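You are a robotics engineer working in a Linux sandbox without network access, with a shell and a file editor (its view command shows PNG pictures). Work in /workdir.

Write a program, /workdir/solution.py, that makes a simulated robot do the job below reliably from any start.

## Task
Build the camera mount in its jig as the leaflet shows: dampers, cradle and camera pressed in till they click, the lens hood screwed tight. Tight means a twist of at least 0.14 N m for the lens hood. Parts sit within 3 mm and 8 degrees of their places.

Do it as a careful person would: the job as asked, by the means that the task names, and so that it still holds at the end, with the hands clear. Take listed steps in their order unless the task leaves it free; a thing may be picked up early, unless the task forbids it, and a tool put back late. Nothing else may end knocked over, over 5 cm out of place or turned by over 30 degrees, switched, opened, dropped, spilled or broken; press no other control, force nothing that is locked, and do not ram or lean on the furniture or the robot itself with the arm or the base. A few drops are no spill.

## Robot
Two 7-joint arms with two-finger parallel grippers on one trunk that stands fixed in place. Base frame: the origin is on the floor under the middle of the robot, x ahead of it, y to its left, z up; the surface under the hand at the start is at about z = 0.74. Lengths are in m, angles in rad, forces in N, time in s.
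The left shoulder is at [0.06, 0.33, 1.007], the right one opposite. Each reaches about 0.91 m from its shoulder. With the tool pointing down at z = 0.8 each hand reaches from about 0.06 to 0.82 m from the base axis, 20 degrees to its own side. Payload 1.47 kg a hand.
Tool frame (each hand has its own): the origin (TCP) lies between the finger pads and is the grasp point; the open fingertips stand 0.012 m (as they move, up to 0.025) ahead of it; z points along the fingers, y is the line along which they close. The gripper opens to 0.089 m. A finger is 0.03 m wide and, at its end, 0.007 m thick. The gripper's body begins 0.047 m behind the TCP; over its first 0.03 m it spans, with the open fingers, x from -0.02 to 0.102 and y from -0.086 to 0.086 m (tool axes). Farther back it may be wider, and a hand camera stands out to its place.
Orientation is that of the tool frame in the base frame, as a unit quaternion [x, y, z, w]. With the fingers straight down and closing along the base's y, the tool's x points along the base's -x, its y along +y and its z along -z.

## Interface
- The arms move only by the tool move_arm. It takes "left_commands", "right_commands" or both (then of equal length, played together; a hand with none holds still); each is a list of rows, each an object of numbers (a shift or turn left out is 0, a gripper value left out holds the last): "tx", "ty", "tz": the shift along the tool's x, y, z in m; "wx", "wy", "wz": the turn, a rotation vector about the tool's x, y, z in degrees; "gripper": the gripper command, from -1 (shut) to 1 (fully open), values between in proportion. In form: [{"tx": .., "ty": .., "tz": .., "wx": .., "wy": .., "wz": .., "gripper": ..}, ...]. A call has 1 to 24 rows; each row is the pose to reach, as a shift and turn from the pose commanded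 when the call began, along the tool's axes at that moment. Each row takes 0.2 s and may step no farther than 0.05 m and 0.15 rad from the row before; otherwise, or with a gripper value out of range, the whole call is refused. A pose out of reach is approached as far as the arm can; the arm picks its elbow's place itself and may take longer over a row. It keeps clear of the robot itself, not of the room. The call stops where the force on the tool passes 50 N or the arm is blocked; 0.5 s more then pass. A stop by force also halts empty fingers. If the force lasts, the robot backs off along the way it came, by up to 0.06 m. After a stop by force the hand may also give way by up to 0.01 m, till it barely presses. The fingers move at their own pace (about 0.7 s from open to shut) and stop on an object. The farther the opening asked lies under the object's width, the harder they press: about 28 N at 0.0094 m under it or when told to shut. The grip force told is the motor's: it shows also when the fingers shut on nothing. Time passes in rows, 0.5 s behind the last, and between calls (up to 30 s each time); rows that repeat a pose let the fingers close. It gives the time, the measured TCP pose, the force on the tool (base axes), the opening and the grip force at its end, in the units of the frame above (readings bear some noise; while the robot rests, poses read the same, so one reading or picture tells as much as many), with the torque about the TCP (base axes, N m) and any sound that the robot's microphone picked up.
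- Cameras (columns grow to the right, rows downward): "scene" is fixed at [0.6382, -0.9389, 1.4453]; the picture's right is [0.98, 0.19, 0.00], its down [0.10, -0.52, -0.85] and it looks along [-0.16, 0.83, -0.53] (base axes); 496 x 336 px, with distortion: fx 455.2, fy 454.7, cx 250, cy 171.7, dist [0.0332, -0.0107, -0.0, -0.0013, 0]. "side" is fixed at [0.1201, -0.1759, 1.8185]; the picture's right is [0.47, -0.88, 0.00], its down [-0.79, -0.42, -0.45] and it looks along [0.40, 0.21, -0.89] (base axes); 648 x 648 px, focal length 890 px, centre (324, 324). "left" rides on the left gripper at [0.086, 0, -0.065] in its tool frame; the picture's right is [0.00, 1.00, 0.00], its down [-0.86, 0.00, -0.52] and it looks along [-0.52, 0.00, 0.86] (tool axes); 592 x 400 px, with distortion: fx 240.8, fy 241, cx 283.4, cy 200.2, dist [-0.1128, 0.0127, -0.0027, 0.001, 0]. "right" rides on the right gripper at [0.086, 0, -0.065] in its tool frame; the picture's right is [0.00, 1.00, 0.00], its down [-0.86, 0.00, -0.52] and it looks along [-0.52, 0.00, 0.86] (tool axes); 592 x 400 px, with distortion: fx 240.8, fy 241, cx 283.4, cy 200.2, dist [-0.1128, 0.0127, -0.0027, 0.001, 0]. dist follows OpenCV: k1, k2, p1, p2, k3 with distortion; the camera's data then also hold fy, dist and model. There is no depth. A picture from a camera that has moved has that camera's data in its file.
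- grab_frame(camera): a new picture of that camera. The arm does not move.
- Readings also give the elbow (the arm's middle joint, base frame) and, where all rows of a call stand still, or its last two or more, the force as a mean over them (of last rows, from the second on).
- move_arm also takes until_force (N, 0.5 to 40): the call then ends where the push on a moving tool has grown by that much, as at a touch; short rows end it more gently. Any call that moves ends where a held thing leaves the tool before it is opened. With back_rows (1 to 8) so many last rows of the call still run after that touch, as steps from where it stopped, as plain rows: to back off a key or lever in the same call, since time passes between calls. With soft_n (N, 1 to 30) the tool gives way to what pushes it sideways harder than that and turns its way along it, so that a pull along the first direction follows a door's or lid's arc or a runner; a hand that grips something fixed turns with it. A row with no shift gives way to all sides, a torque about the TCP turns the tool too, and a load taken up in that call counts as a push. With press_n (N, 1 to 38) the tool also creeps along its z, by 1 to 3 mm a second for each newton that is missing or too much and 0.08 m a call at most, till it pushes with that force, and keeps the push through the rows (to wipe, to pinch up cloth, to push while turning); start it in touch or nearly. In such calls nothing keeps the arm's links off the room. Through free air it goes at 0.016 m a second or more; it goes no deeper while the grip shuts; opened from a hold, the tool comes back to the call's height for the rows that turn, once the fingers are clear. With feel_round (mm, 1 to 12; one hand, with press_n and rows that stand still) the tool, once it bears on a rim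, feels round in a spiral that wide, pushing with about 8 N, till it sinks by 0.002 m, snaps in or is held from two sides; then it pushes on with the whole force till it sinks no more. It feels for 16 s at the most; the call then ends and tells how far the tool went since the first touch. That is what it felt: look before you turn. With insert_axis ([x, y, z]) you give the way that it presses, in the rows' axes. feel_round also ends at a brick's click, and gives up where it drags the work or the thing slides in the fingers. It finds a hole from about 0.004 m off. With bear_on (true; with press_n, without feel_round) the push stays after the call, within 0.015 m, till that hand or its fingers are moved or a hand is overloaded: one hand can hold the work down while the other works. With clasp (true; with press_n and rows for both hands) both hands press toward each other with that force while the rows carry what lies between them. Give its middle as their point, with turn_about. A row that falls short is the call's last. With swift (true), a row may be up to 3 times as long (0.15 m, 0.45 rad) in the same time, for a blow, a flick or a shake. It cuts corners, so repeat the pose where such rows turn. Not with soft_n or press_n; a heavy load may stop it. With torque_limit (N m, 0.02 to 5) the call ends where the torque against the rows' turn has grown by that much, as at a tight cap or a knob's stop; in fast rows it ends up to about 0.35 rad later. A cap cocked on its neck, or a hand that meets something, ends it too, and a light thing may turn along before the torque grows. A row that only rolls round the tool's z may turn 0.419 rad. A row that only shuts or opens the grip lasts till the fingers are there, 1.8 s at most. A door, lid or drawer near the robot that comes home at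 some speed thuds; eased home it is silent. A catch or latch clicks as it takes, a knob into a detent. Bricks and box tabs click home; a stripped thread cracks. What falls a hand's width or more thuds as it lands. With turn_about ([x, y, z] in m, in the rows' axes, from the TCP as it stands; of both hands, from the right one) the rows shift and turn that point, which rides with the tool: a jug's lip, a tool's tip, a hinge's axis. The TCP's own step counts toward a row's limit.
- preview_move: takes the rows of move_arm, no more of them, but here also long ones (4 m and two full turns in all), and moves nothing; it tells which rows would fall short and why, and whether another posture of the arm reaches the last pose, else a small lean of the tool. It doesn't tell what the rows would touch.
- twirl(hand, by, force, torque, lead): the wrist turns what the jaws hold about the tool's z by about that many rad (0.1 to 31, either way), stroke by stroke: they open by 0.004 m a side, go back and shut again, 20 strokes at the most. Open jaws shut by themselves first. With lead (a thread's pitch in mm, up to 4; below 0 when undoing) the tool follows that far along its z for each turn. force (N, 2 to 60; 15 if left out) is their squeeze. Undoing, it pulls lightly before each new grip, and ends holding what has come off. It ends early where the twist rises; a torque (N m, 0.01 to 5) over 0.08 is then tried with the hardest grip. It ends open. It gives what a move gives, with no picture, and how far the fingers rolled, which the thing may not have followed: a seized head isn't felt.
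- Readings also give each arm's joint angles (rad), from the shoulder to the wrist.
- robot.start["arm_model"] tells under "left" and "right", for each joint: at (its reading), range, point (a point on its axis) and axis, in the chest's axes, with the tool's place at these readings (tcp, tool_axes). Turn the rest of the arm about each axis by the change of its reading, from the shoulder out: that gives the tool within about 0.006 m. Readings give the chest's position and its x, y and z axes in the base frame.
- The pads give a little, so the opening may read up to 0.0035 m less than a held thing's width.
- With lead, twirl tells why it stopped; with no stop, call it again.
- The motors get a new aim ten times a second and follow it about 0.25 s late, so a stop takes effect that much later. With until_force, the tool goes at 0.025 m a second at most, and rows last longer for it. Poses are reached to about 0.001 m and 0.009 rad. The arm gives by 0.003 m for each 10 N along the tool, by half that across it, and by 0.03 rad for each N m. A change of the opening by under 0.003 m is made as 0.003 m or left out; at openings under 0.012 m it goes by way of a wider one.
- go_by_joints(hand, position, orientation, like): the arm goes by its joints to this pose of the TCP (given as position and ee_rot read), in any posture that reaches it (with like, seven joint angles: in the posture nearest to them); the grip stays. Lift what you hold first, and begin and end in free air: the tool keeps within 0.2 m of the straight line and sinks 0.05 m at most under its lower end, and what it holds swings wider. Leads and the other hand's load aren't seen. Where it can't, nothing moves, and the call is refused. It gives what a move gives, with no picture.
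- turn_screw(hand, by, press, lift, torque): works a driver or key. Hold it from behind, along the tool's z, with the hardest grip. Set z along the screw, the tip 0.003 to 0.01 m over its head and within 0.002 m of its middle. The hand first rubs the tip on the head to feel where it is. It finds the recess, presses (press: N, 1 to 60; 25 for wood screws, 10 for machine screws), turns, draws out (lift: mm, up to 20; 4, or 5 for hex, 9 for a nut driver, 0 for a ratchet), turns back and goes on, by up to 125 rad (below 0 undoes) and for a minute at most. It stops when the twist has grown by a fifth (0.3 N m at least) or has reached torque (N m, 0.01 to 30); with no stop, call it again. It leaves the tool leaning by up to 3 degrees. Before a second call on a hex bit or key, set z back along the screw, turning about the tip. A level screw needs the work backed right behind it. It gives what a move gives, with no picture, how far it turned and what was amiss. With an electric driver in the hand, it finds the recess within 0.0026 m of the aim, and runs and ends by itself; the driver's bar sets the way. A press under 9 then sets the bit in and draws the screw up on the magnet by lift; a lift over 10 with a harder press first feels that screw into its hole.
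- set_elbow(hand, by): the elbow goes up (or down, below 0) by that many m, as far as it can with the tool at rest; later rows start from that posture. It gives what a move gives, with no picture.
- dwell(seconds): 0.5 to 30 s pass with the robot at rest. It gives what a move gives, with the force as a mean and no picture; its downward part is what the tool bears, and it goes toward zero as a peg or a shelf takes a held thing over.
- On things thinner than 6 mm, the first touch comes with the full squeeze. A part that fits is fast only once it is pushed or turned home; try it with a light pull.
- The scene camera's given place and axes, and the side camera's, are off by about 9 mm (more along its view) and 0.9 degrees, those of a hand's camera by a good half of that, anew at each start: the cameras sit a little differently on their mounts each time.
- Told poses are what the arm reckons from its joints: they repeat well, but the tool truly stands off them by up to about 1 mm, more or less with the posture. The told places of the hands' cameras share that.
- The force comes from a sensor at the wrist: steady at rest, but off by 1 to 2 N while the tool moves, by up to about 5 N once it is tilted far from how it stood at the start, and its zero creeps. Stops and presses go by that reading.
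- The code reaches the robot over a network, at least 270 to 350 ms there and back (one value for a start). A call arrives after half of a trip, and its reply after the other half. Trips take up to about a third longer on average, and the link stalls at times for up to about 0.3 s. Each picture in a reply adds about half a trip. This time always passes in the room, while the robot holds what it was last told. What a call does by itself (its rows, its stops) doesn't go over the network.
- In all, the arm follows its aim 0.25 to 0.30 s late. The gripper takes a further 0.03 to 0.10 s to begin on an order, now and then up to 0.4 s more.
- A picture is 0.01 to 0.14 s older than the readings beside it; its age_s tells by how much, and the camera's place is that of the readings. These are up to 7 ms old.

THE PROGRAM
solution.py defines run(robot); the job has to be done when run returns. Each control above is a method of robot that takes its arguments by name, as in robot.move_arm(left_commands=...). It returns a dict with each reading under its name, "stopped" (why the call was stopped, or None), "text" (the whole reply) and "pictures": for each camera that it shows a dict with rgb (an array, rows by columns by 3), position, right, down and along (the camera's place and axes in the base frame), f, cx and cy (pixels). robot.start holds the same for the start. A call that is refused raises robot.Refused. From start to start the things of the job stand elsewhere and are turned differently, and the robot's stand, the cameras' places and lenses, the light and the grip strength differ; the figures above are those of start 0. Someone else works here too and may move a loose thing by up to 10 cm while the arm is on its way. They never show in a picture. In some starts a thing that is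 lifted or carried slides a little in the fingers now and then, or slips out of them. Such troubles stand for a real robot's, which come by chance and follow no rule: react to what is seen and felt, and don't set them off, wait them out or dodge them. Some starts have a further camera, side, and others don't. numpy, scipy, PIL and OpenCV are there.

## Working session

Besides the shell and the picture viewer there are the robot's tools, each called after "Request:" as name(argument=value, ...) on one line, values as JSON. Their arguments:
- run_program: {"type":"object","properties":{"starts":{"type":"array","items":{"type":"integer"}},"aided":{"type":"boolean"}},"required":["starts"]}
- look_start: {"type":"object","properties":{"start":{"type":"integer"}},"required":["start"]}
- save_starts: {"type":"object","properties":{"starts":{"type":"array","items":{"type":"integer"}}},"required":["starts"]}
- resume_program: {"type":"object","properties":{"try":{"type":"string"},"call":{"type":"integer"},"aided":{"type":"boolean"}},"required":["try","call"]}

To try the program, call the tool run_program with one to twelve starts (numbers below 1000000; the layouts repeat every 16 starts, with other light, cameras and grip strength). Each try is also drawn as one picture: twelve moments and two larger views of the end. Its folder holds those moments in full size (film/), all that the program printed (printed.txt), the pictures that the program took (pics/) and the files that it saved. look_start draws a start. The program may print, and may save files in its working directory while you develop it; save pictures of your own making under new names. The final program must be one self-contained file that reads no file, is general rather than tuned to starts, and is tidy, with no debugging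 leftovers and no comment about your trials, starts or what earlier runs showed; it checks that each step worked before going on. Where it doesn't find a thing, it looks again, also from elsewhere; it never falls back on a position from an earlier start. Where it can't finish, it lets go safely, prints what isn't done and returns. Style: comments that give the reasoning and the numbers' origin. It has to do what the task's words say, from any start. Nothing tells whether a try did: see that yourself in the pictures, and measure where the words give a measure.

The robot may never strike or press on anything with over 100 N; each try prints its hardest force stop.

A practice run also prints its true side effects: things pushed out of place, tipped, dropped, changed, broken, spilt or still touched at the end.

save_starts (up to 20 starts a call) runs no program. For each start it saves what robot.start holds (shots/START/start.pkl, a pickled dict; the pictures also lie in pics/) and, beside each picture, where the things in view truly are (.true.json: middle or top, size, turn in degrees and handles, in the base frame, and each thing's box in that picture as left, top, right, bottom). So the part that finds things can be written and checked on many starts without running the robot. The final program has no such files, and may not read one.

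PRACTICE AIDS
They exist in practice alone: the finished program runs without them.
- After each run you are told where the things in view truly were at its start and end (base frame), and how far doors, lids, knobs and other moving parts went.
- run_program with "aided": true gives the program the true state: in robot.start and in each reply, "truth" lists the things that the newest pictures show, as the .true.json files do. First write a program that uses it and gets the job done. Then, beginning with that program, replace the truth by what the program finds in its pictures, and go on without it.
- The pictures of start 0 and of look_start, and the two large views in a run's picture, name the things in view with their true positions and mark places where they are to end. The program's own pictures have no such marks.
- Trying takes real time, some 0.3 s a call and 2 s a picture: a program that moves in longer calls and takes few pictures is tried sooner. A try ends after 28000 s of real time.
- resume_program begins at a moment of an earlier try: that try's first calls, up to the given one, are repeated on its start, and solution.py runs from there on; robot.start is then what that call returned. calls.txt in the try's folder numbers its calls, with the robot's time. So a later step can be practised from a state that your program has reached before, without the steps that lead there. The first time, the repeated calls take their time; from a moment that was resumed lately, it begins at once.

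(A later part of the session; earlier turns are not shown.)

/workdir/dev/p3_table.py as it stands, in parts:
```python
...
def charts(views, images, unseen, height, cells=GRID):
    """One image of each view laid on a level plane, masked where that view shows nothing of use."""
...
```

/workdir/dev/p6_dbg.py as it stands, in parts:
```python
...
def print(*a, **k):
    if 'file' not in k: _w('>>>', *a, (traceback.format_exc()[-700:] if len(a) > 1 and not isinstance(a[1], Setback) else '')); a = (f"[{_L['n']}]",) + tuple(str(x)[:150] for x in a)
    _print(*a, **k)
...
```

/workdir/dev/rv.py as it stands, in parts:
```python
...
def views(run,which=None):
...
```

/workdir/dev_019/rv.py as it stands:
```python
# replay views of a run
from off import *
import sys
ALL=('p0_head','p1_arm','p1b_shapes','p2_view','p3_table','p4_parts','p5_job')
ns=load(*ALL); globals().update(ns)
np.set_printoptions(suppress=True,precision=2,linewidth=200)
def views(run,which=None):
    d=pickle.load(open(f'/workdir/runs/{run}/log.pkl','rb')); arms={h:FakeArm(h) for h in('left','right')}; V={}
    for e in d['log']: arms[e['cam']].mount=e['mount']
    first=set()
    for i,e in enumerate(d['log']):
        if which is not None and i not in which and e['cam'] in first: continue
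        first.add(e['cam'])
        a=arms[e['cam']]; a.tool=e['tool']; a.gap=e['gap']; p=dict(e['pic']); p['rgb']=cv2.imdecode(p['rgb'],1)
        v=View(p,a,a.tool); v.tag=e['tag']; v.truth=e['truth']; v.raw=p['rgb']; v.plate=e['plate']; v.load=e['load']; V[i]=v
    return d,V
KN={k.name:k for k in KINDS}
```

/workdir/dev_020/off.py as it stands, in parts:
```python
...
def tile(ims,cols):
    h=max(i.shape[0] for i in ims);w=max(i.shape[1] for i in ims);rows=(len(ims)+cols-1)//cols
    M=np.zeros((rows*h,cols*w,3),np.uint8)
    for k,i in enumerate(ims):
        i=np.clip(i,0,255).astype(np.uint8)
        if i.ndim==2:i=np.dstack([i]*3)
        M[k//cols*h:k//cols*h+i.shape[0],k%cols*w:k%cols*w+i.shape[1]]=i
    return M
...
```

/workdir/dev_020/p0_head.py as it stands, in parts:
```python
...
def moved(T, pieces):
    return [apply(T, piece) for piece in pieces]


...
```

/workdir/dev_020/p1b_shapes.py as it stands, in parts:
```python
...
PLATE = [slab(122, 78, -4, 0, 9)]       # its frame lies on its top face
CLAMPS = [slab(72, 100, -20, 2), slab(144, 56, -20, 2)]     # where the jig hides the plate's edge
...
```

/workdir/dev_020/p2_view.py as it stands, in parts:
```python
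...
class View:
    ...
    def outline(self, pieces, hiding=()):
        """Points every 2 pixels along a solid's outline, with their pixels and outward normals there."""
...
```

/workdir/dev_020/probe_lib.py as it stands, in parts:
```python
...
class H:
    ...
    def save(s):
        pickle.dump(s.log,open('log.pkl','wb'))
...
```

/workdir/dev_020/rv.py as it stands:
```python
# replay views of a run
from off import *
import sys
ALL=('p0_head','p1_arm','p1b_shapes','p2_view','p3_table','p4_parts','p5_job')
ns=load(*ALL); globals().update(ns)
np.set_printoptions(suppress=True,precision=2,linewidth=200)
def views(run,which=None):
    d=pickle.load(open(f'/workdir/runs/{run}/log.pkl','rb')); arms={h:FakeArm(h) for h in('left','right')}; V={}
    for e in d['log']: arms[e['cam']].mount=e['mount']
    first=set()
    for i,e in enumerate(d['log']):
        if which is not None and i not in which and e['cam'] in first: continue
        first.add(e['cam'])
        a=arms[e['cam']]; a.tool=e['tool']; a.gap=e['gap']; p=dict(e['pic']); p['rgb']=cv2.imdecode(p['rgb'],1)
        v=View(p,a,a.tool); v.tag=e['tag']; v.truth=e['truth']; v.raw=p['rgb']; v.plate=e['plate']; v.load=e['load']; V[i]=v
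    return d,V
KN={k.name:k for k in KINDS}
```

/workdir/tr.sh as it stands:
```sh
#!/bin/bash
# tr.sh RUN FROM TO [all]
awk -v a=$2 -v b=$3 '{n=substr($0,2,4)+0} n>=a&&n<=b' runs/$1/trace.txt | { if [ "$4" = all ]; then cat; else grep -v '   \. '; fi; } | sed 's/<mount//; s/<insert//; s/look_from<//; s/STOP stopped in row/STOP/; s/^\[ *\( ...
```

Request:
run_program(starts=[225,227,230,231,232,234,236,239,243,250,252,263], aided=true)

```text
start 225: the program ran to its end; ended at 713 s after 349 calls; force stops 0; side effects: none; picture: runs/023_start225/film.png
truly, at the start (base frame, m): rubber damper middle [0.668, 0.106, 0.76], turned 142.0 degrees; rubber damper middle [0.706, 0.193, 0.76], turned 47.0 degrees; rubber damper middle [0.367, 0.21, 0.76], turned -130.0 degrees; rubber damper middle [0.469, 0.148, 0.76], turned 90.0 degrees; camera cradle middle [0.411, -0.064, 0.747], turned 31.0 degrees; mapping camera middle [0.635, -0.043, 0.766], turned 118.0 degrees; lens hood middle [0.442, 0.082, 0.749], turned -61.0 degrees; cradle rest middle [0.55, -0.1, 0.747], turned -90.0 degrees; damper holder middle [0.565, 0.295, 0.747], turned -90.0 degrees; hanger plate middle [0.58, 0.09, 0.764], turned -90.0 degrees
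truly, at the end (base frame, m): rubber damper middle [0.56, 0.047, 0.778], turned 137.0 degrees; rubber damper middle [0.6, 0.133, 0.778], turned -2.0 degrees; rubber damper middle [0.598, 0.047, 0.778], turned -113.0 degrees; rubber damper middle [0.562, 0.133, 0.778], turned 97.0 degrees; camera cradle middle [0.58, 0.09, 0.792], turned 89.0 degrees; mapping camera middle [0.58, 0.09, 0.814], turned 89.0 degrees; lens hood middle [0.58, 0.09, 0.844], turned -58.0 degrees
[190] Setback: the right arm was stopped (stopped in row 3 (right hand): the held thing left the tool; the commanded pose is now the measured one)
[349] The camera mount is built.
[349] sim 712 s, cpu 35 s, 90 views

start 227: the program ran to its end; ended at 769 s after 368 calls; force stops 0; side effects: none; picture: runs/023_start227/film.png
truly, at the start (base frame, m): rubber damper middle [0.667, 0.042, 0.76], turned -12.0 degrees; rubber damper middle [0.701, -0.109, 0.76], turned 90.0 degrees; rubber damper middle [0.558, 0.197, 0.76], turned 61.0 degrees; rubber damper middle [0.467, -0.041, 0.76], turned -52.0 degrees; camera cradle middle [0.543, -0.256, 0.76], turned -158.0 degrees; mapping camera middle [0.695, -0.176, 0.766], turned 28.0 degrees; lens hood middle [0.676, -0.269, 0.749], turned 30.0 degrees; cradle rest middle [0.565, -0.287, 0.747], turned -85.0 degrees; hanger plate middle [0.58, -0.11, 0.764], turned -90.0 degrees; damper holder middle [0.565, 0.095, 0.747], turned -90.0 degrees
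truly, at the end (base frame, m): rubber damper middle [0.6, -0.067, 0.778], turned 3.0 degrees; rubber damper middle [0.598, -0.153, 0.778], turned 72.0 degrees; rubber damper middle [0.56, -0.153, 0.778], turned 79.0 degrees; rubber damper middle [0.562, -0.067, 0.778], turned -64.0 degrees; camera cradle middle [0.58, -0.11, 0.792], turned -91.0 degrees; mapping camera middle [0.58, -0.11, 0.814], turned 89.0 degrees; lens hood middle [0.58, -0.11, 0.844], turned -92.0 degrees
[284] Setback: the lens hood is not where it was
[368] The camera mount is built.
[368] sim 769 s, cpu 34 s, 88 views

start 230: the program ran to its end; ended at 669 s after 327 calls; force stops 0; side effects: none; picture: runs/023_start230/film.png
truly, at the start (base frame, m): rubber damper middle [0.653, 0.114, 0.76], turned -87.0 degrees; rubber damper middle [0.49, 0.066, 0.76], turned 98.0 degrees; rubber damper middle [0.468, -0.002, 0.76], turned -107.0 degrees; rubber damper middle [0.697, 0.168, 0.76], turned -37.0 degrees; camera cradle middle [0.523, -0.215, 0.76], turned -119.0 degrees; mapping camera middle [0.699, -0.093, 0.766], turned -78.0 degrees; lens hood middle [0.659, 0.245, 0.749], turned -28.0 degrees; cradle rest middle [0.55, -0.2, 0.747], turned -90.0 degrees; hanger plate middle [0.58, -0.01, 0.764], turned -90.0 degrees; damper holder middle [0.565, 0.195, 0.747], turned -90.0 degrees
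truly, at the end (base frame, m): rubber damper middle [0.6, 0.033, 0.778], turned -72.0 degrees; rubber damper middle [0.562, 0.033, 0.778], turned 104.0 degrees; rubber damper middle [0.56, -0.053, 0.778], turned -119.0 degrees; rubber damper middle [0.598, -0.053, 0.778], turned 4.0 degrees; camera cradle middle [0.58, -0.01, 0.792], turned -91.0 degrees; mapping camera middle [0.58, -0.01, 0.814], turned -91.0 degrees; lens hood middle [0.58, -0.01, 0.844], turned -52.0 degrees
[327] The camera mount is built.
[327] sim 669 s, cpu 32 s, 82 views

start 231: the program ran to its end; ended at 861 s after 423 calls; force stops 0; side effects: none; picture: runs/023_start231/film.png
truly, at the start (base frame, m): rubber damper middle [0.55, 0.105, 0.76], turned 72.0 degrees; rubber damper middle [0.508, 0.15, 0.76], turned 32.0 degrees; rubber damper middle [0.729, -0.101, 0.76], turned -68.0 degrees; rubber damper middle [0.56, 0.15, 0.76], turned -98.0 degrees; camera cradle middle [0.581, -0.157, 0.756], turned -36.0 degrees; mapping camera middle [0.777, -0.197, 0.766], turned -82.0 degrees; lens hood middle [0.675, 0.374, 0.749], turned -59.0 degrees; damper holder middle [0.665, 0.245, 0.747], turned -90.0 degrees; hanger plate middle [0.68, 0.04, 0.764], turned -90.0 degrees
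truly, at the end (base frame, m): rubber damper middle [0.55, 0.105, 0.76], turned 72.0 degrees; rubber damper middle [0.508, 0.15, 0.76], turned 32.0 degrees; rubber damper middle [0.729, -0.101, 0.76], turned -68.0 degrees; rubber damper middle [0.56, 0.15, 0.76], turned -98.0 degrees; camera cradle middle [0.581, -0.157, 0.756], turned -36.0 degrees; mapping camera middle [0.777, -0.197, 0.766], turned -82.0 degrees; lens hood middle [0.675, 0.374, 0.749], turned -59.0 degrees
[30] Setback: the right camera could not be calibrated on the plate
[63] Setback: the right camera could not be calibrated on the plate
[96] Setback: the right camera could not be calibrated on the plate
[128] Setback: the right camera could not be calibrated on the plate
[161] Setback: the right camera could not be calibrated on the plate
[193] Setback: the right camera could not be calibrated on the plate
[226] Setback: the right camera could not be calibrated on the plate
[259] Setback: the right camera could not be calibrated on the plate
[291] Setback: the right camera could not be calibrated on the plate
[324] Setback: the right camera could not be calibrated on the plate
[357] Setback: the right camera could not be calibrated on the plate
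[386] Setback: the right arm fell short of its goal
[418] Setback: the right camera could not be calibrated on the plate
[423] Not done: 4 x damper not fitted; 1 x cradle not fitted; 1 x camera not fitted; 1 x lens hood not fitted; the lens hood is not tight
[423] sim 861 s, cpu 56 s, 137 views

start 232: the program ran to its end; ended at 736 s after 358 calls; force stops 0; side effects: none; picture: runs/023_start232/film.png
truly, at the start (base frame, m): rubber damper middle [0.736, -0.131, 0.76], turned 73.0 degrees; rubber damper middle [0.73, -0.195, 0.76], turned -127.0 degrees; rubber damper middle [0.725, -0.085, 0.76], turned 39.0 degrees; rubber damper middle [0.749, -0.026, 0.76], turned 48.0 degrees; camera cradle middle [0.45, -0.124, 0.747], turned -151.0 degrees; mapping camera middle [0.702, -0.36, 0.766], turned 149.0 degrees; lens hood middle [0.494, 0.102, 0.749], turned -147.0 degrees; damper holder middle [0.615, 0.095, 0.747], turned -90.0 degrees; hanger plate middle [0.63, -0.11, 0.764], turned -90.0 degrees; cradle rest middle [0.6, -0.3, 0.747], turned -90.0 degrees
truly, at the end (base frame, m): rubber damper middle [0.648, -0.153, 0.778], turned 42.0 degrees; rubber damper middle [0.612, -0.067, 0.778], turned -167.0 degrees; rubber damper middle [0.61, -0.153, 0.778], turned 26.0 degrees; rubber damper middle [0.65, -0.067, 0.778], turned 25.0 degrees; camera cradle middle [0.63, -0.11, 0.792], turned -91.0 degrees; mapping camera middle [0.63, -0.11, 0.814], turned -91.0 degrees; lens hood middle [0.63, -0.11, 0.844], turned -177.0 degrees
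[198] Setback: the right arm was stopped (stopped in row 6 (right hand): the held thing left the tool; the commanded pose is now the measured one)
[358] The camera mount is built.
[358] sim 736 s, cpu 34 s, 88 views

start 234: the program ran to its end; ended at 715 s after 345 calls; force stops 0; side effects: none; picture: runs/023_start234/film.png
truly, at the start (base frame, m): rubber damper middle [0.44, 0.231, 0.76], turned -40.0 degrees; rubber damper middle [0.471, 0.074, 0.76], turned -103.0 degrees; rubber damper middle [0.437, 0.008, 0.76], turned 154.0 degrees; rubber damper middle [0.483, -0.08, 0.76], turned -59.0 degrees; camera cradle middle [0.553, -0.224, 0.757], turned -142.0 degrees; mapping camera middle [0.674, -0.311, 0.766], turned 149.0 degrees; lens hood middle [0.696, 0.147, 0.749], turned -144.0 degrees; damper holder middle [0.565, 0.195, 0.747], turned -90.0 degrees; hanger plate middle [0.58, -0.01, 0.764], turned -90.0 degrees; cradle rest middle [0.566, -0.166, 0.747], turned -115.0 degrees
truly, at the end (base frame, m): rubber damper middle [0.598, -0.053, 0.778], turned -26.0 degrees; rubber damper middle [0.6, 0.033, 0.778], turned -72.0 degrees; rubber damper middle [0.562, 0.033, 0.778], turned 162.0 degrees; rubber damper middle [0.56, -0.053, 0.778], turned -60.0 degrees; camera cradle middle [0.58, -0.01, 0.792], turned -91.0 degrees; mapping camera middle [0.58, -0.01, 0.814], turned -91.0 degrees; lens hood middle [0.58, -0.01, 0.844], turned -139.0 degrees
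[345] The camera mount is built.
[345] sim 715 s, cpu 36 s, 84 views

start 236: the program ran to its end; ended at 895 s after 429 calls; force stops 0; side effects: none; picture: runs/023_start236/film.png
truly, at the start (base frame, m): rubber damper middle [0.666, 0.096, 0.749], turned -119.0 degrees; rubber damper middle [0.491, 0.304, 0.76], turned 43.0 degrees; rubber damper middle [0.441, -0.038, 0.76], turned 40.0 degrees; rubber damper middle [0.723, 0.01, 0.76], turned 128.0 degrees; camera cradle middle [0.687, -0.24, 0.747], turned -3.0 degrees; mapping camera middle [0.675, -0.386, 0.766], turned 16.0 degrees; lens hood middle [0.485, 0.032, 0.749], turned -63.0 degrees; damper holder middle [0.601, 0.133, 0.747], turned -118.0 degrees; hanger plate middle [0.58, -0.06, 0.764], turned -90.0 degrees
truly, at the end (base frame, m): rubber damper middle [0.56, -0.103, 0.778], turned 16.0 degrees; rubber damper middle [0.598, -0.103, 0.778], turned 25.0 degrees; rubber damper middle [0.6, -0.017, 0.778], turned 33.0 degrees; rubber damper middle [0.562, -0.017, 0.778], turned 145.0 degrees; camera cradle middle [0.58, -0.06, 0.792], turned 89.0 degrees; mapping camera middle [0.58, -0.06, 0.814], turned 89.0 degrees; lens hood middle [0.58, -0.06, 0.844], turned -84.0 degrees
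[429] The camera mount is built.
[429] sim 895 s, cpu 41 s, 94 views

start 239: the program ran to its end; ended at 678 s after 332 calls; force stops 0; side effects: none; picture: runs/023_start239/film.png
truly, at the start (base frame, m): rubber damper middle [0.446, 0.12, 0.76], turned -3.0 degrees; rubber damper middle [0.653, 0.33, 0.76], turned 67.0 degrees; rubber damper middle [0.616, 0.156, 0.76], turned 136.0 degrees; rubber damper middle [0.454, 0.057, 0.76], turned 124.0 degrees; camera cradle middle [0.491, -0.225, 0.747], turned 77.0 degrees; mapping camera middle [0.733, 0.018, 0.766], turned 35.0 degrees; lens hood middle [0.724, 0.212, 0.749], turned 87.0 degrees; cradle rest middle [0.6, -0.15, 0.747], turned -90.0 degrees; hanger plate middle [0.63, 0.04, 0.764], turned -90.0 degrees; damper holder middle [0.615, 0.245, 0.747], turned -90.0 degrees
truly, at the end (base frame, m): rubber damper middle [0.61, -0.003, 0.778], turned 4.0 degrees; rubber damper middle [0.65, 0.083, 0.778], turned 48.0 degrees; rubber damper middle [0.648, -0.003, 0.778], turned 118.0 degrees; rubber damper middle [0.612, 0.083, 0.778], turned 127.0 degrees; camera cradle middle [0.63, 0.04, 0.792], turned 89.0 degrees; mapping camera middle [0.63, 0.04, 0.814], turned 90.0 degrees; lens hood middle [0.63, 0.04, 0.844], turned 124.0 degrees
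[332] The camera mount is built.
[332] sim 677 s, cpu 30 s, 78 views

start 243: the program ran to its end; ended at 754 s after 388 calls; force stops 0; side effects: none; picture: runs/023_start243/film.png
truly, at the start (base frame, m): rubber damper middle [0.667, 0.042, 0.76], turned -12.0 degrees; rubber damper middle [0.701, -0.109, 0.76], turned 90.0 degrees; rubber damper middle [0.558, 0.197, 0.76], turned 61.0 degrees; rubber damper middle [0.467, -0.041, 0.76], turned -52.0 degrees; camera cradle middle [0.543, -0.256, 0.76], turned -158.0 degrees; mapping camera middle [0.695, -0.176, 0.766], turned 28.0 degrees; lens hood middle [0.676, -0.269, 0.749], turned 30.0 degrees; cradle rest middle [0.565, -0.287, 0.747], turned -85.0 degrees; damper holder middle [0.565, 0.095, 0.747], turned -90.0 degrees; hanger plate middle [0.58, -0.11, 0.764], turned -90.0 degrees
truly, at the end (base frame, m): rubber damper middle [0.6, -0.067, 0.778], turned -2.0 degrees; rubber damper middle [0.598, -0.153, 0.778], turned 63.0 degrees; rubber damper middle [0.56, -0.153, 0.778], turned 81.0 degrees; rubber damper middle [0.562, -0.067, 0.778], turned -50.0 degrees; camera cradle middle [0.58, -0.11, 0.792], turned -91.0 degrees; mapping camera middle [0.58, -0.11, 0.814], turned 89.0 degrees; lens hood middle [0.58, -0.11, 0.844], turned 25.0 degrees
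[233] Setback: the camera is not where it was
[294] Setback: the right arm was stopped (stopped in row 3 (right hand): the held thing left the tool; the commanded pose is now the measured one)
[388] The camera mount is built.
[388] sim 754 s, cpu 41 s, 99 views

start 250: the program ran to its end; ended at 694 s after 346 calls; force stops 0; side effects: none; picture: runs/023_start250/film.png
truly, at the start (base frame, m): rubber damper middle [0.44, 0.231, 0.76], turned -40.0 degrees; rubber damper middle [0.471, 0.074, 0.76], turned -103.0 degrees; rubber damper middle [0.437, 0.008, 0.76], turned 154.0 degrees; rubber damper middle [0.483, -0.08, 0.76], turned -59.0 degrees; camera cradle middle [0.553, -0.224, 0.757], turned -142.0 degrees; mapping camera middle [0.674, -0.311, 0.766], turned 150.0 degrees; lens hood middle [0.696, 0.147, 0.749], turned -144.0 degrees; cradle rest middle [0.566, -0.166, 0.747], turned -115.0 degrees; hanger plate middle [0.58, -0.01, 0.764], turned -90.0 degrees; damper holder middle [0.565, 0.195, 0.747], turned -90.0 degrees
truly, at the end (base frame, m): rubber damper middle [0.598, -0.053, 0.778], turned -47.0 degrees; rubber damper middle [0.6, 0.033, 0.778], turned -76.0 degrees; rubber damper middle [0.562, 0.033, 0.778], turned 161.0 degrees; rubber damper middle [0.56, -0.053, 0.778], turned -63.0 degrees; camera cradle middle [0.58, -0.01, 0.792], turned -91.0 degrees; mapping camera middle [0.58, -0.01, 0.814], turned -91.0 degrees; lens hood middle [0.58, -0.01, 0.844], turned -143.0 degrees
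[346] The camera mount is built.
[346] sim 694 s, cpu 36 s, 84 views

start 252: the program ran to its end; ended at 840 s after 411 calls; force stops 0; side effects: none; picture: runs/023_start252/film.png
truly, at the start (base frame, m): rubber damper middle [0.666, 0.096, 0.749], turned -119.0 degrees; rubber damper middle [0.491, 0.304, 0.76], turned 43.0 degrees; rubber damper middle [0.441, -0.038, 0.76], turned 40.0 degrees; rubber damper middle [0.723, 0.01, 0.76], turned 128.0 degrees; camera cradle middle [0.687, -0.24, 0.747], turned -3.0 degrees; mapping camera middle [0.675, -0.386, 0.766], turned 16.0 degrees; lens hood middle [0.485, 0.032, 0.749], turned -63.0 degrees; cradle rest middle [0.55, -0.25, 0.747], turned -90.0 degrees; hanger plate middle [0.58, -0.06, 0.764], turned -90.0 degrees; damper holder middle [0.601, 0.133, 0.747], turned -118.0 degrees
truly, at the end (base frame, m): rubber damper middle [0.56, -0.103, 0.778], turned 15.0 degrees; rubber damper middle [0.598, -0.103, 0.778], turned 30.0 degrees; rubber damper middle [0.6, -0.017, 0.778], turned 38.0 degrees; rubber damper middle [0.562, -0.017, 0.778], turned 147.0 degrees; camera cradle middle [0.58, -0.06, 0.792], turned 89.0 degrees; mapping camera middle [0.58, -0.06, 0.814], turned 89.0 degrees; lens hood middle [0.58, -0.06, 0.844], turned -75.0 degrees
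[411] The camera mount is built.
[411] sim 839 s, cpu 38 s, 94 views

start 263: the program ran to its end; ended at 794 s after 374 calls; force stops 0; side effects: none; picture: runs/023_start263/film.png
truly, at the start (base frame, m): rubber damper middle [0.55, 0.105, 0.76], turned 72.0 degrees; rubber damper middle [0.508, 0.15, 0.76], turned 32.0 degrees; rubber damper middle [0.729, -0.101, 0.76], turned -68.0 degrees; rubber damper middle [0.56, 0.15, 0.76], turned -98.0 degrees; camera cradle middle [0.581, -0.157, 0.756], turned -36.0 degrees; mapping camera middle [0.777, -0.197, 0.766], turned -82.0 degrees; lens hood middle [0.675, 0.374, 0.749], turned -59.0 degrees; cradle rest middle [0.633, -0.195, 0.747], turned -106.0 degrees; damper holder middle [0.665, 0.245, 0.747], turned -90.0 degrees; hanger plate middle [0.68, 0.04, 0.764], turned -90.0 degrees
truly, at the end (base frame, m): rubber damper middle [0.7, 0.083, 0.778], turned 85.0 degrees; rubber damper middle [0.698, -0.003, 0.778], turned -144.0 degrees; rubber damper middle [0.66, -0.003, 0.778], turned -52.0 degrees; rubber damper middle [0.662, 0.083, 0.778], turned -100.0 degrees; camera cradle middle [0.68, 0.04, 0.792], turned -91.0 degrees; mapping camera middle [0.68, 0.04, 0.814], turned -90.0 degrees; lens hood middle [0.68, 0.04, 0.844], turned -80.0 degrees
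[170] Setback: the left hand has no free way
[374] The camera mount is built.
[374] sim 794 s, cpu 40 s, 88 views
```

```bash
cd /workdir; W=170 ./tr.sh 023_start231 0 64 | grep -v "view"; W=170 ./tr.sh 023_start231 14 30 all | grep -v fit;  W=170 ./tr.sh 023_start231 378 387 all; echo; W=170 ./tr.sh 023_start263 160 174 all
```

```text
15 fit get_bearings share 0.06 moved [-5.6 -5.5 -0. ] turn [-0. 0. 0.6] [264.4 -357.5 740. ]
30 fit calibrate share 0.22 moved [7.7 1.8 -28.3] turn [0. -0. -4.4] plate at [677.7 41.8 737.2] tilt 0.0 ERR [-2.3 1.8 -28.8] truetilt 0 yaw -4.4
30 fit calibrate share 0.27 moved [0. 0.2 0.3] turn [0. -0. -0.1] plate at [677.7 41.9 737.4] tilt 0.0 ERR [-2.3 1.9 -28.6] truetilt 0 yaw -4.4
30 >>> Setback: the right camera could not be calibrated on the plate 
48 fit get_bearings share 0.06 moved [2.4 6.8 -0. ] turn [0. 0. -0.4] [272.4 -345.2 740. ]
63 fit calibrate share 0.06 moved [4.6 -9.6 -41.8] turn [0. -0. 17.2] plate at [308.6 -77.6 723.7] tilt 0.0 ERR [-371.4 -117.6 -42.3] truetilt 0 yaw 22.2
63 fit calibrate share 0.08 moved [0.4 -1.5 7.9] turn [0. -0. 2.2] plate at [309. -79.1 731.6] tilt 0.0 ERR [-371. -119.1 -34.4] truetilt 0 yaw 24.3
63 >>> Setback: the right camera could not be calibrated on the plate 
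14 . r line<travel<survey<get_bearings p[522.9 -59.3 1067.4] F[-0.3 -0.1 -0.1] Tz-0.04 g88.8 q3 0.84 q7 0.73 
15 view 5 survey<get_bearings
16 . r line<travel<calibrate<get_bearings p[602.7 -10.8 981.7] F[0.6 -0.7 0.5] Tz0.01 g88.8 q3 0.71 q7 -0.74 
17 . r line<travel<calibrate<get_bearings p[675.9 36.3 902. ] F[-0.1 -0.1 -0.2] Tz-0.01 g88.8 q3 0.69 q7 -1.83 
18 view 6 calibrate<get_bearings
19 . r line<travel<calibrate<get_bearings p[626.2 37.1 902.5] F[-0.1 0.1 -0.1] Tz-0.03 g88.8 q3 0.72 q7 -1.71 
20 . r line<travel<calibrate<get_bearings p[628.2 -5.4 853.8] F[-0.6 -0.1 0.1] Tz-0.02 g88.8 q3 0.80 q7 -1.19 
21 . r line<travel<calibrate<get_bearings p[678.4 -5.7 852.8] F[-0.4 -0.1 0.3] Tz-0.01 g88.8 q3 0.74 q7 -1.24 
22 view 7 calibrate<get_bearings
23 . r line<travel<calibrate<get_bearings p[647.6 28.1 880.8] F[-0.1 0.5 -0.1] Tz-0.02 g88.8 q3 0.40 q7 0.17 
24 view 8 calibrate<get_bearings
25 . r line<travel<calibrate<get_bearings p[648.6 52.1 879.7] F[-0.1 0.2 -0.1] Tz-0.02 g88.8 q3 0.12 q7 1.24 
26 view 9 calibrate<get_bearings
27 . r line<travel<calibrate<get_bearings p[598. 52. 880.4] F[0.1 0.1 -0.1] Tz-0.02 g88.8 q3 0.13 q7 1.31 
28 . r line<travel<calibrate<get_bearings p[621.9 45.8 901.1] F[-0.3 0. -0.1] Tz-0.01 g88.8 q3 0.08 q7 2.07 
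29 . r line<travel<calibrate<get_bearings p[671.1 47.2 901.6] F[-0.2 -0.2 0.3] Tz0.0 g88.8 q3 0.07 q7 2.06 
30 view 10 calibrate<get_bearings
30 >>> Setback: the right camera could not be calibrated on the plate 
378 view 123 calibrate<get_bearings
379 . r line<travel<calibrate<get_bearings p[329.8 33.1 853.9] F[-1.6 -0.1 -0.5] Tz-0.03 g88.8 q3 0.20 q7 -1.81 
380 view 124 calibrate<get_bearings
381 . r line<travel<calibrate<get_bearings p[331.2 33.7 1056.5] F[-1.1 0. -0.5] Tz-0.03 g88.8 q3 0.18 q7 -1.61 
382 . r line<travel<calibrate<get_bearings p[276.7 71.5 1054.5] F[-1.2 0.1 -0.8] Tz-0.01 g88.8 q3 0.82 q7 1.09 
383 . r line<travel<calibrate<get_bearings p[275.9 70.9 880.2] F[-1.4 0.1 -0.9] Tz-0.01 g88.8 q3 0.90 q7 1.35 
384 view 125 calibrate<get_bearings
385 . r line<travel<calibrate<get_bearings p[235.3 122.3 878.5] F[-1.1 0.2 -1.1] Tz-0.01 g88.8 q3 0.81 q7 2.35 
386 . r line<travel<calibrate<get_bearings p[235.4 122.1 878.6] F[-0.9 0.3 -1.3] Tz-0.02 g88.8 q3 0.81 q7 2.35 
386 >>> Setback: the right arm fell short of its goal 
387 . r recover p[235.4 122.1 878.6] F[-1. 0.2 -1.2] Tz-0.02 g88.8 q3 0.81 q7 2.35 

160 . l grip<let_go p[698.2 83.2 813.1] F[0.9 -0.2 0.1] Tz0.0 g24.1 q3 -0.39 q7 -0.06 
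161 . l line<travel<peek<inspect<moun p[697.4 83. 838.5] F[0.8 -0.2 -0.4] Tz0.01 g24.1 q3 -0.39 q7 -0.05 
162 . l line<travel<peek<inspect<moun p[606.2 1.5 870.9] F[0.6 -0.4 -0.1] Tz0.02 g24.1 q3 -0.38 q7 -0.05 
163 . l grip<peek<inspect p[606.1 1.1 870. ] F[0.8 -0.4 -0.1] Tz0.01 g88.8 q3 -0.38 q7 -0.05 
164 view 42 peek<inspect
165 . l line<travel<peek<inspect<moun p[657.5 110.2 870.7] F[0.7 -0.5 -0.1] Tz0.01 g88.8 q3 -0.41 q7 -0.31 
166 view 43 peek<inspect
166 fit remeasure share 0.98 moved [0.3 0.4 -0.1] turn [-0. 0. 0.4] plate at [680.5 39.5 766.6] tilt 0.0 ERR [0.5 -0.5 0.6] truetilt 0 yaw -0.2
167 . l line<travel<peek<find p[563.3 252. 831.8] F[-0.4 0.7 0.3] Tz0.04 g88.8 q3 0.04 q7 -2.70 
168 view 44 peek<find
169 . l line<travel<peek<find p[618.2 146.4 829.5] F[-0.4 0.9 0.3] Tz0.06 g88.8 q3 0.11 q7 -2.49 
170 view 45 peek<find
170 FOUND damper at [508.2 150.3 762.1] tilt 0.0 ERR [0.2 0.3 2.1] truetilt 0
170 PICK left damper grasp 2 fit cost 7.8 roll 14 lean 10
170 >>> Setback: the left hand has no free way 
171 . l recover p[618.3 146.5 829.6] F[-0.5 0.8 0.2] Tz0.06 g88.8 q3 0.11 q7 -2.50 
172 . l line<travel<peek<find p[818.3 86.3 859.1] F[1.4 -0.9 -0.8] Tz0.06 g88.8 q3 -0.52 q7 -0.12 
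173 view 46 peek<find
174 . l line<travel<peek<find p[845.7 203.1 858.5] F[1.2 -0.8 -0.2] Tz0.06 g88.8 q3 -0.46 q7 -0.31 
```

```bash
cd /workdir/dev; python3 - <<'E'
from rv import *
run='023_start231'; d,V=views(run,list(range(0,11)))
ims=[]
for i in (3,5,6,7,8,9):
    v=V[i]; im=v.raw.copy()
    _,px,_=v.outline(moved(V[6].plate,PLATE),moved(V[6].plate,CLAMPS)+v.fingers)
    for p in px.astype(int): im[p[1],p[0]]=(0,255,0)
    ims.append(im)
print(V[6].plate)
save(tile(ims,2))
E
```

```text
[[ 0.   -1.    0.    0.67]
 [ 1.    0.    0.    0.04]
 [ 0.    0.    1.    0.77]
 [ 0.    0.    0.    1.  ]]
```

View /tmp/a.png

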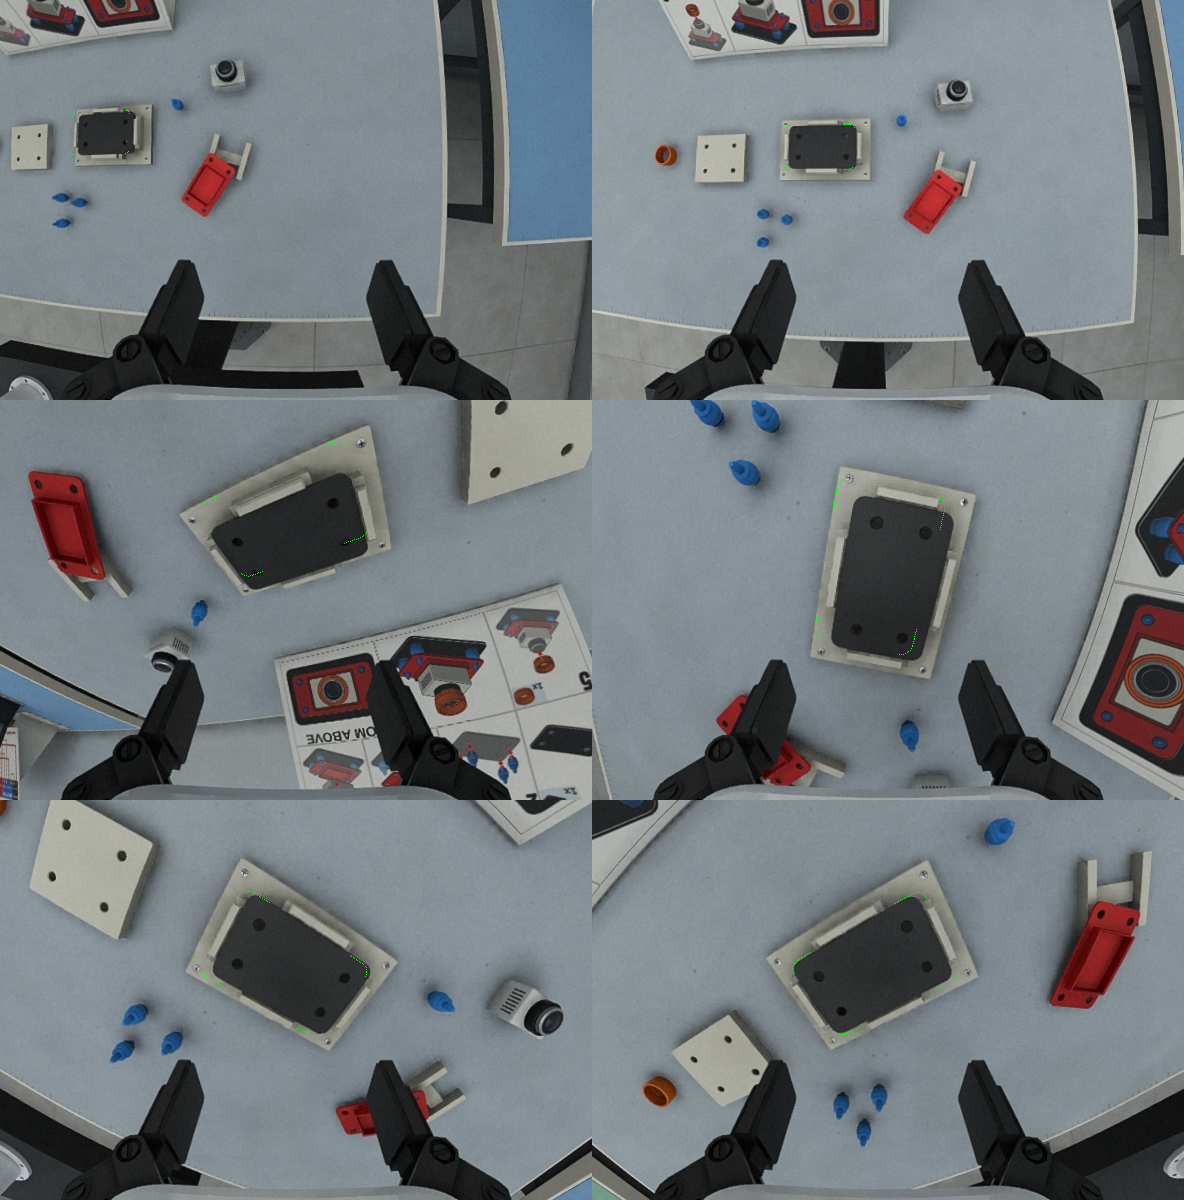

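```bash
cd /workdir/dev; python3 - <<'E'
from rv import *
run='023_start231'; d,V=views(run,list(range(0,17)))
for v in V.values(): v.arm.mount=d['log'][0 if v.arm.name=='left' else 3]['mount']
ims=[]
for vs in ([V[i] for i in range(6)],[V[i] for i in range(11,17)]):
  for name,h in (('pale',.74),('dark',.7655),('warmth',.745)):
    im=charts(vs,[v.maps[name]*(5 if name=='warmth' else 1) for v in vs],[np.zeros(v.hand.shape,bool) for v in vs],h).mean(0)
    g=np.dstack([np.clip(im.filled(0),0,1)*255]*3); g[im.mask]=(0,0,160)
    ims.append(cv2.resize(g[::-1,::-1],None,fx=.7,fy=.7))
save(tile(ims,3))
print([t for e in d['log'][:30] for t in e['truth'] if 'leaflet' in t['name']][:1])
E
grep -h "fit get_bearings" ../runs/02[13]_start*/trace.txt | awk '{print $6}' | tr '\n' ' '; echo; grep -h "fit calibrate" ../runs/02[13]_start*/trace.txt | grep -v 231 | sed 's/.*share//; s/turn.*//' | awk 'NR%4==1' | head -30 | tr -s ' ' | tr '\n' ';'
```

```text
[{'name': 'mount leaflet', 'centre': [0.982, 0.133, 0.873], 'size': [0.42, 0.193, 0.265], 'yaw': -90.0, 'tilt': 0, 'foot_top_z': [0.74, 1.005]}]
share share share share share share share share share share share share share share share share share share share share share share share share share share share share share share share share share share share share share share share share share share share share share share share share share share share share share share share share share share share 
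 0.94 moved [-1.1 -3.7 0.4] ; 0.89 moved [5.3 1.6 0. ] ; 0.95 moved [-4.7 -0.3 -0. ] ; 0.95 moved [-7.9 3.1 -0.1] ; 0.90 moved [2.6 3.8 0.9] ; 0.95 moved [0.2 2.4 0.6] ; 0.93 moved [-3.5 -9.5 1.2] ; 0.93 moved [-3. 2. -0.4] ; 0.91 moved [-7.9 5.6 -0. ] ; 0.91 moved [ 6.4 -1.7 0.5] ; 0.95 moved [1.1 1.6 0.4] ; 0.95 moved [ 3.9 -4.7 0.2] ; 0.95 moved [-0.6 -3.4 0.6] ; 0.90 moved [-4.6 -2. -0.8] ; 0.93 moved [-0.6 -8.2 0.7] ; 0.22 moved [ 7.7 1.8 -28.3] ; 0.20 moved [ 8.7 4.4 -41.3] ; 0.07 moved [ 5.1 -0. -8.6] ; 0.34 moved [ 7.6 1.5 -24.8] ; 0.19 moved [ 8.9 4.4 -40.1] ; 0.03 moved [ -6.9 13.3 -30.1] ; 0.89 moved [ 2. 2.1 -0. ] ; 0.94 moved [-4.7 0. 0.9] ; 0.90 moved [ 0.8 -1.3 0.9] ; 0.95 moved [-5. -4.2 0.6] ; 0.91 moved [-1.8 -2.4 1.8] ; 0.92 moved [-3.5 -1.7 0.5] ; 0.92 moved [-6.9 -5.5 0.3] ; 0.93 moved [-1.1 3.2 0.8] ;
```

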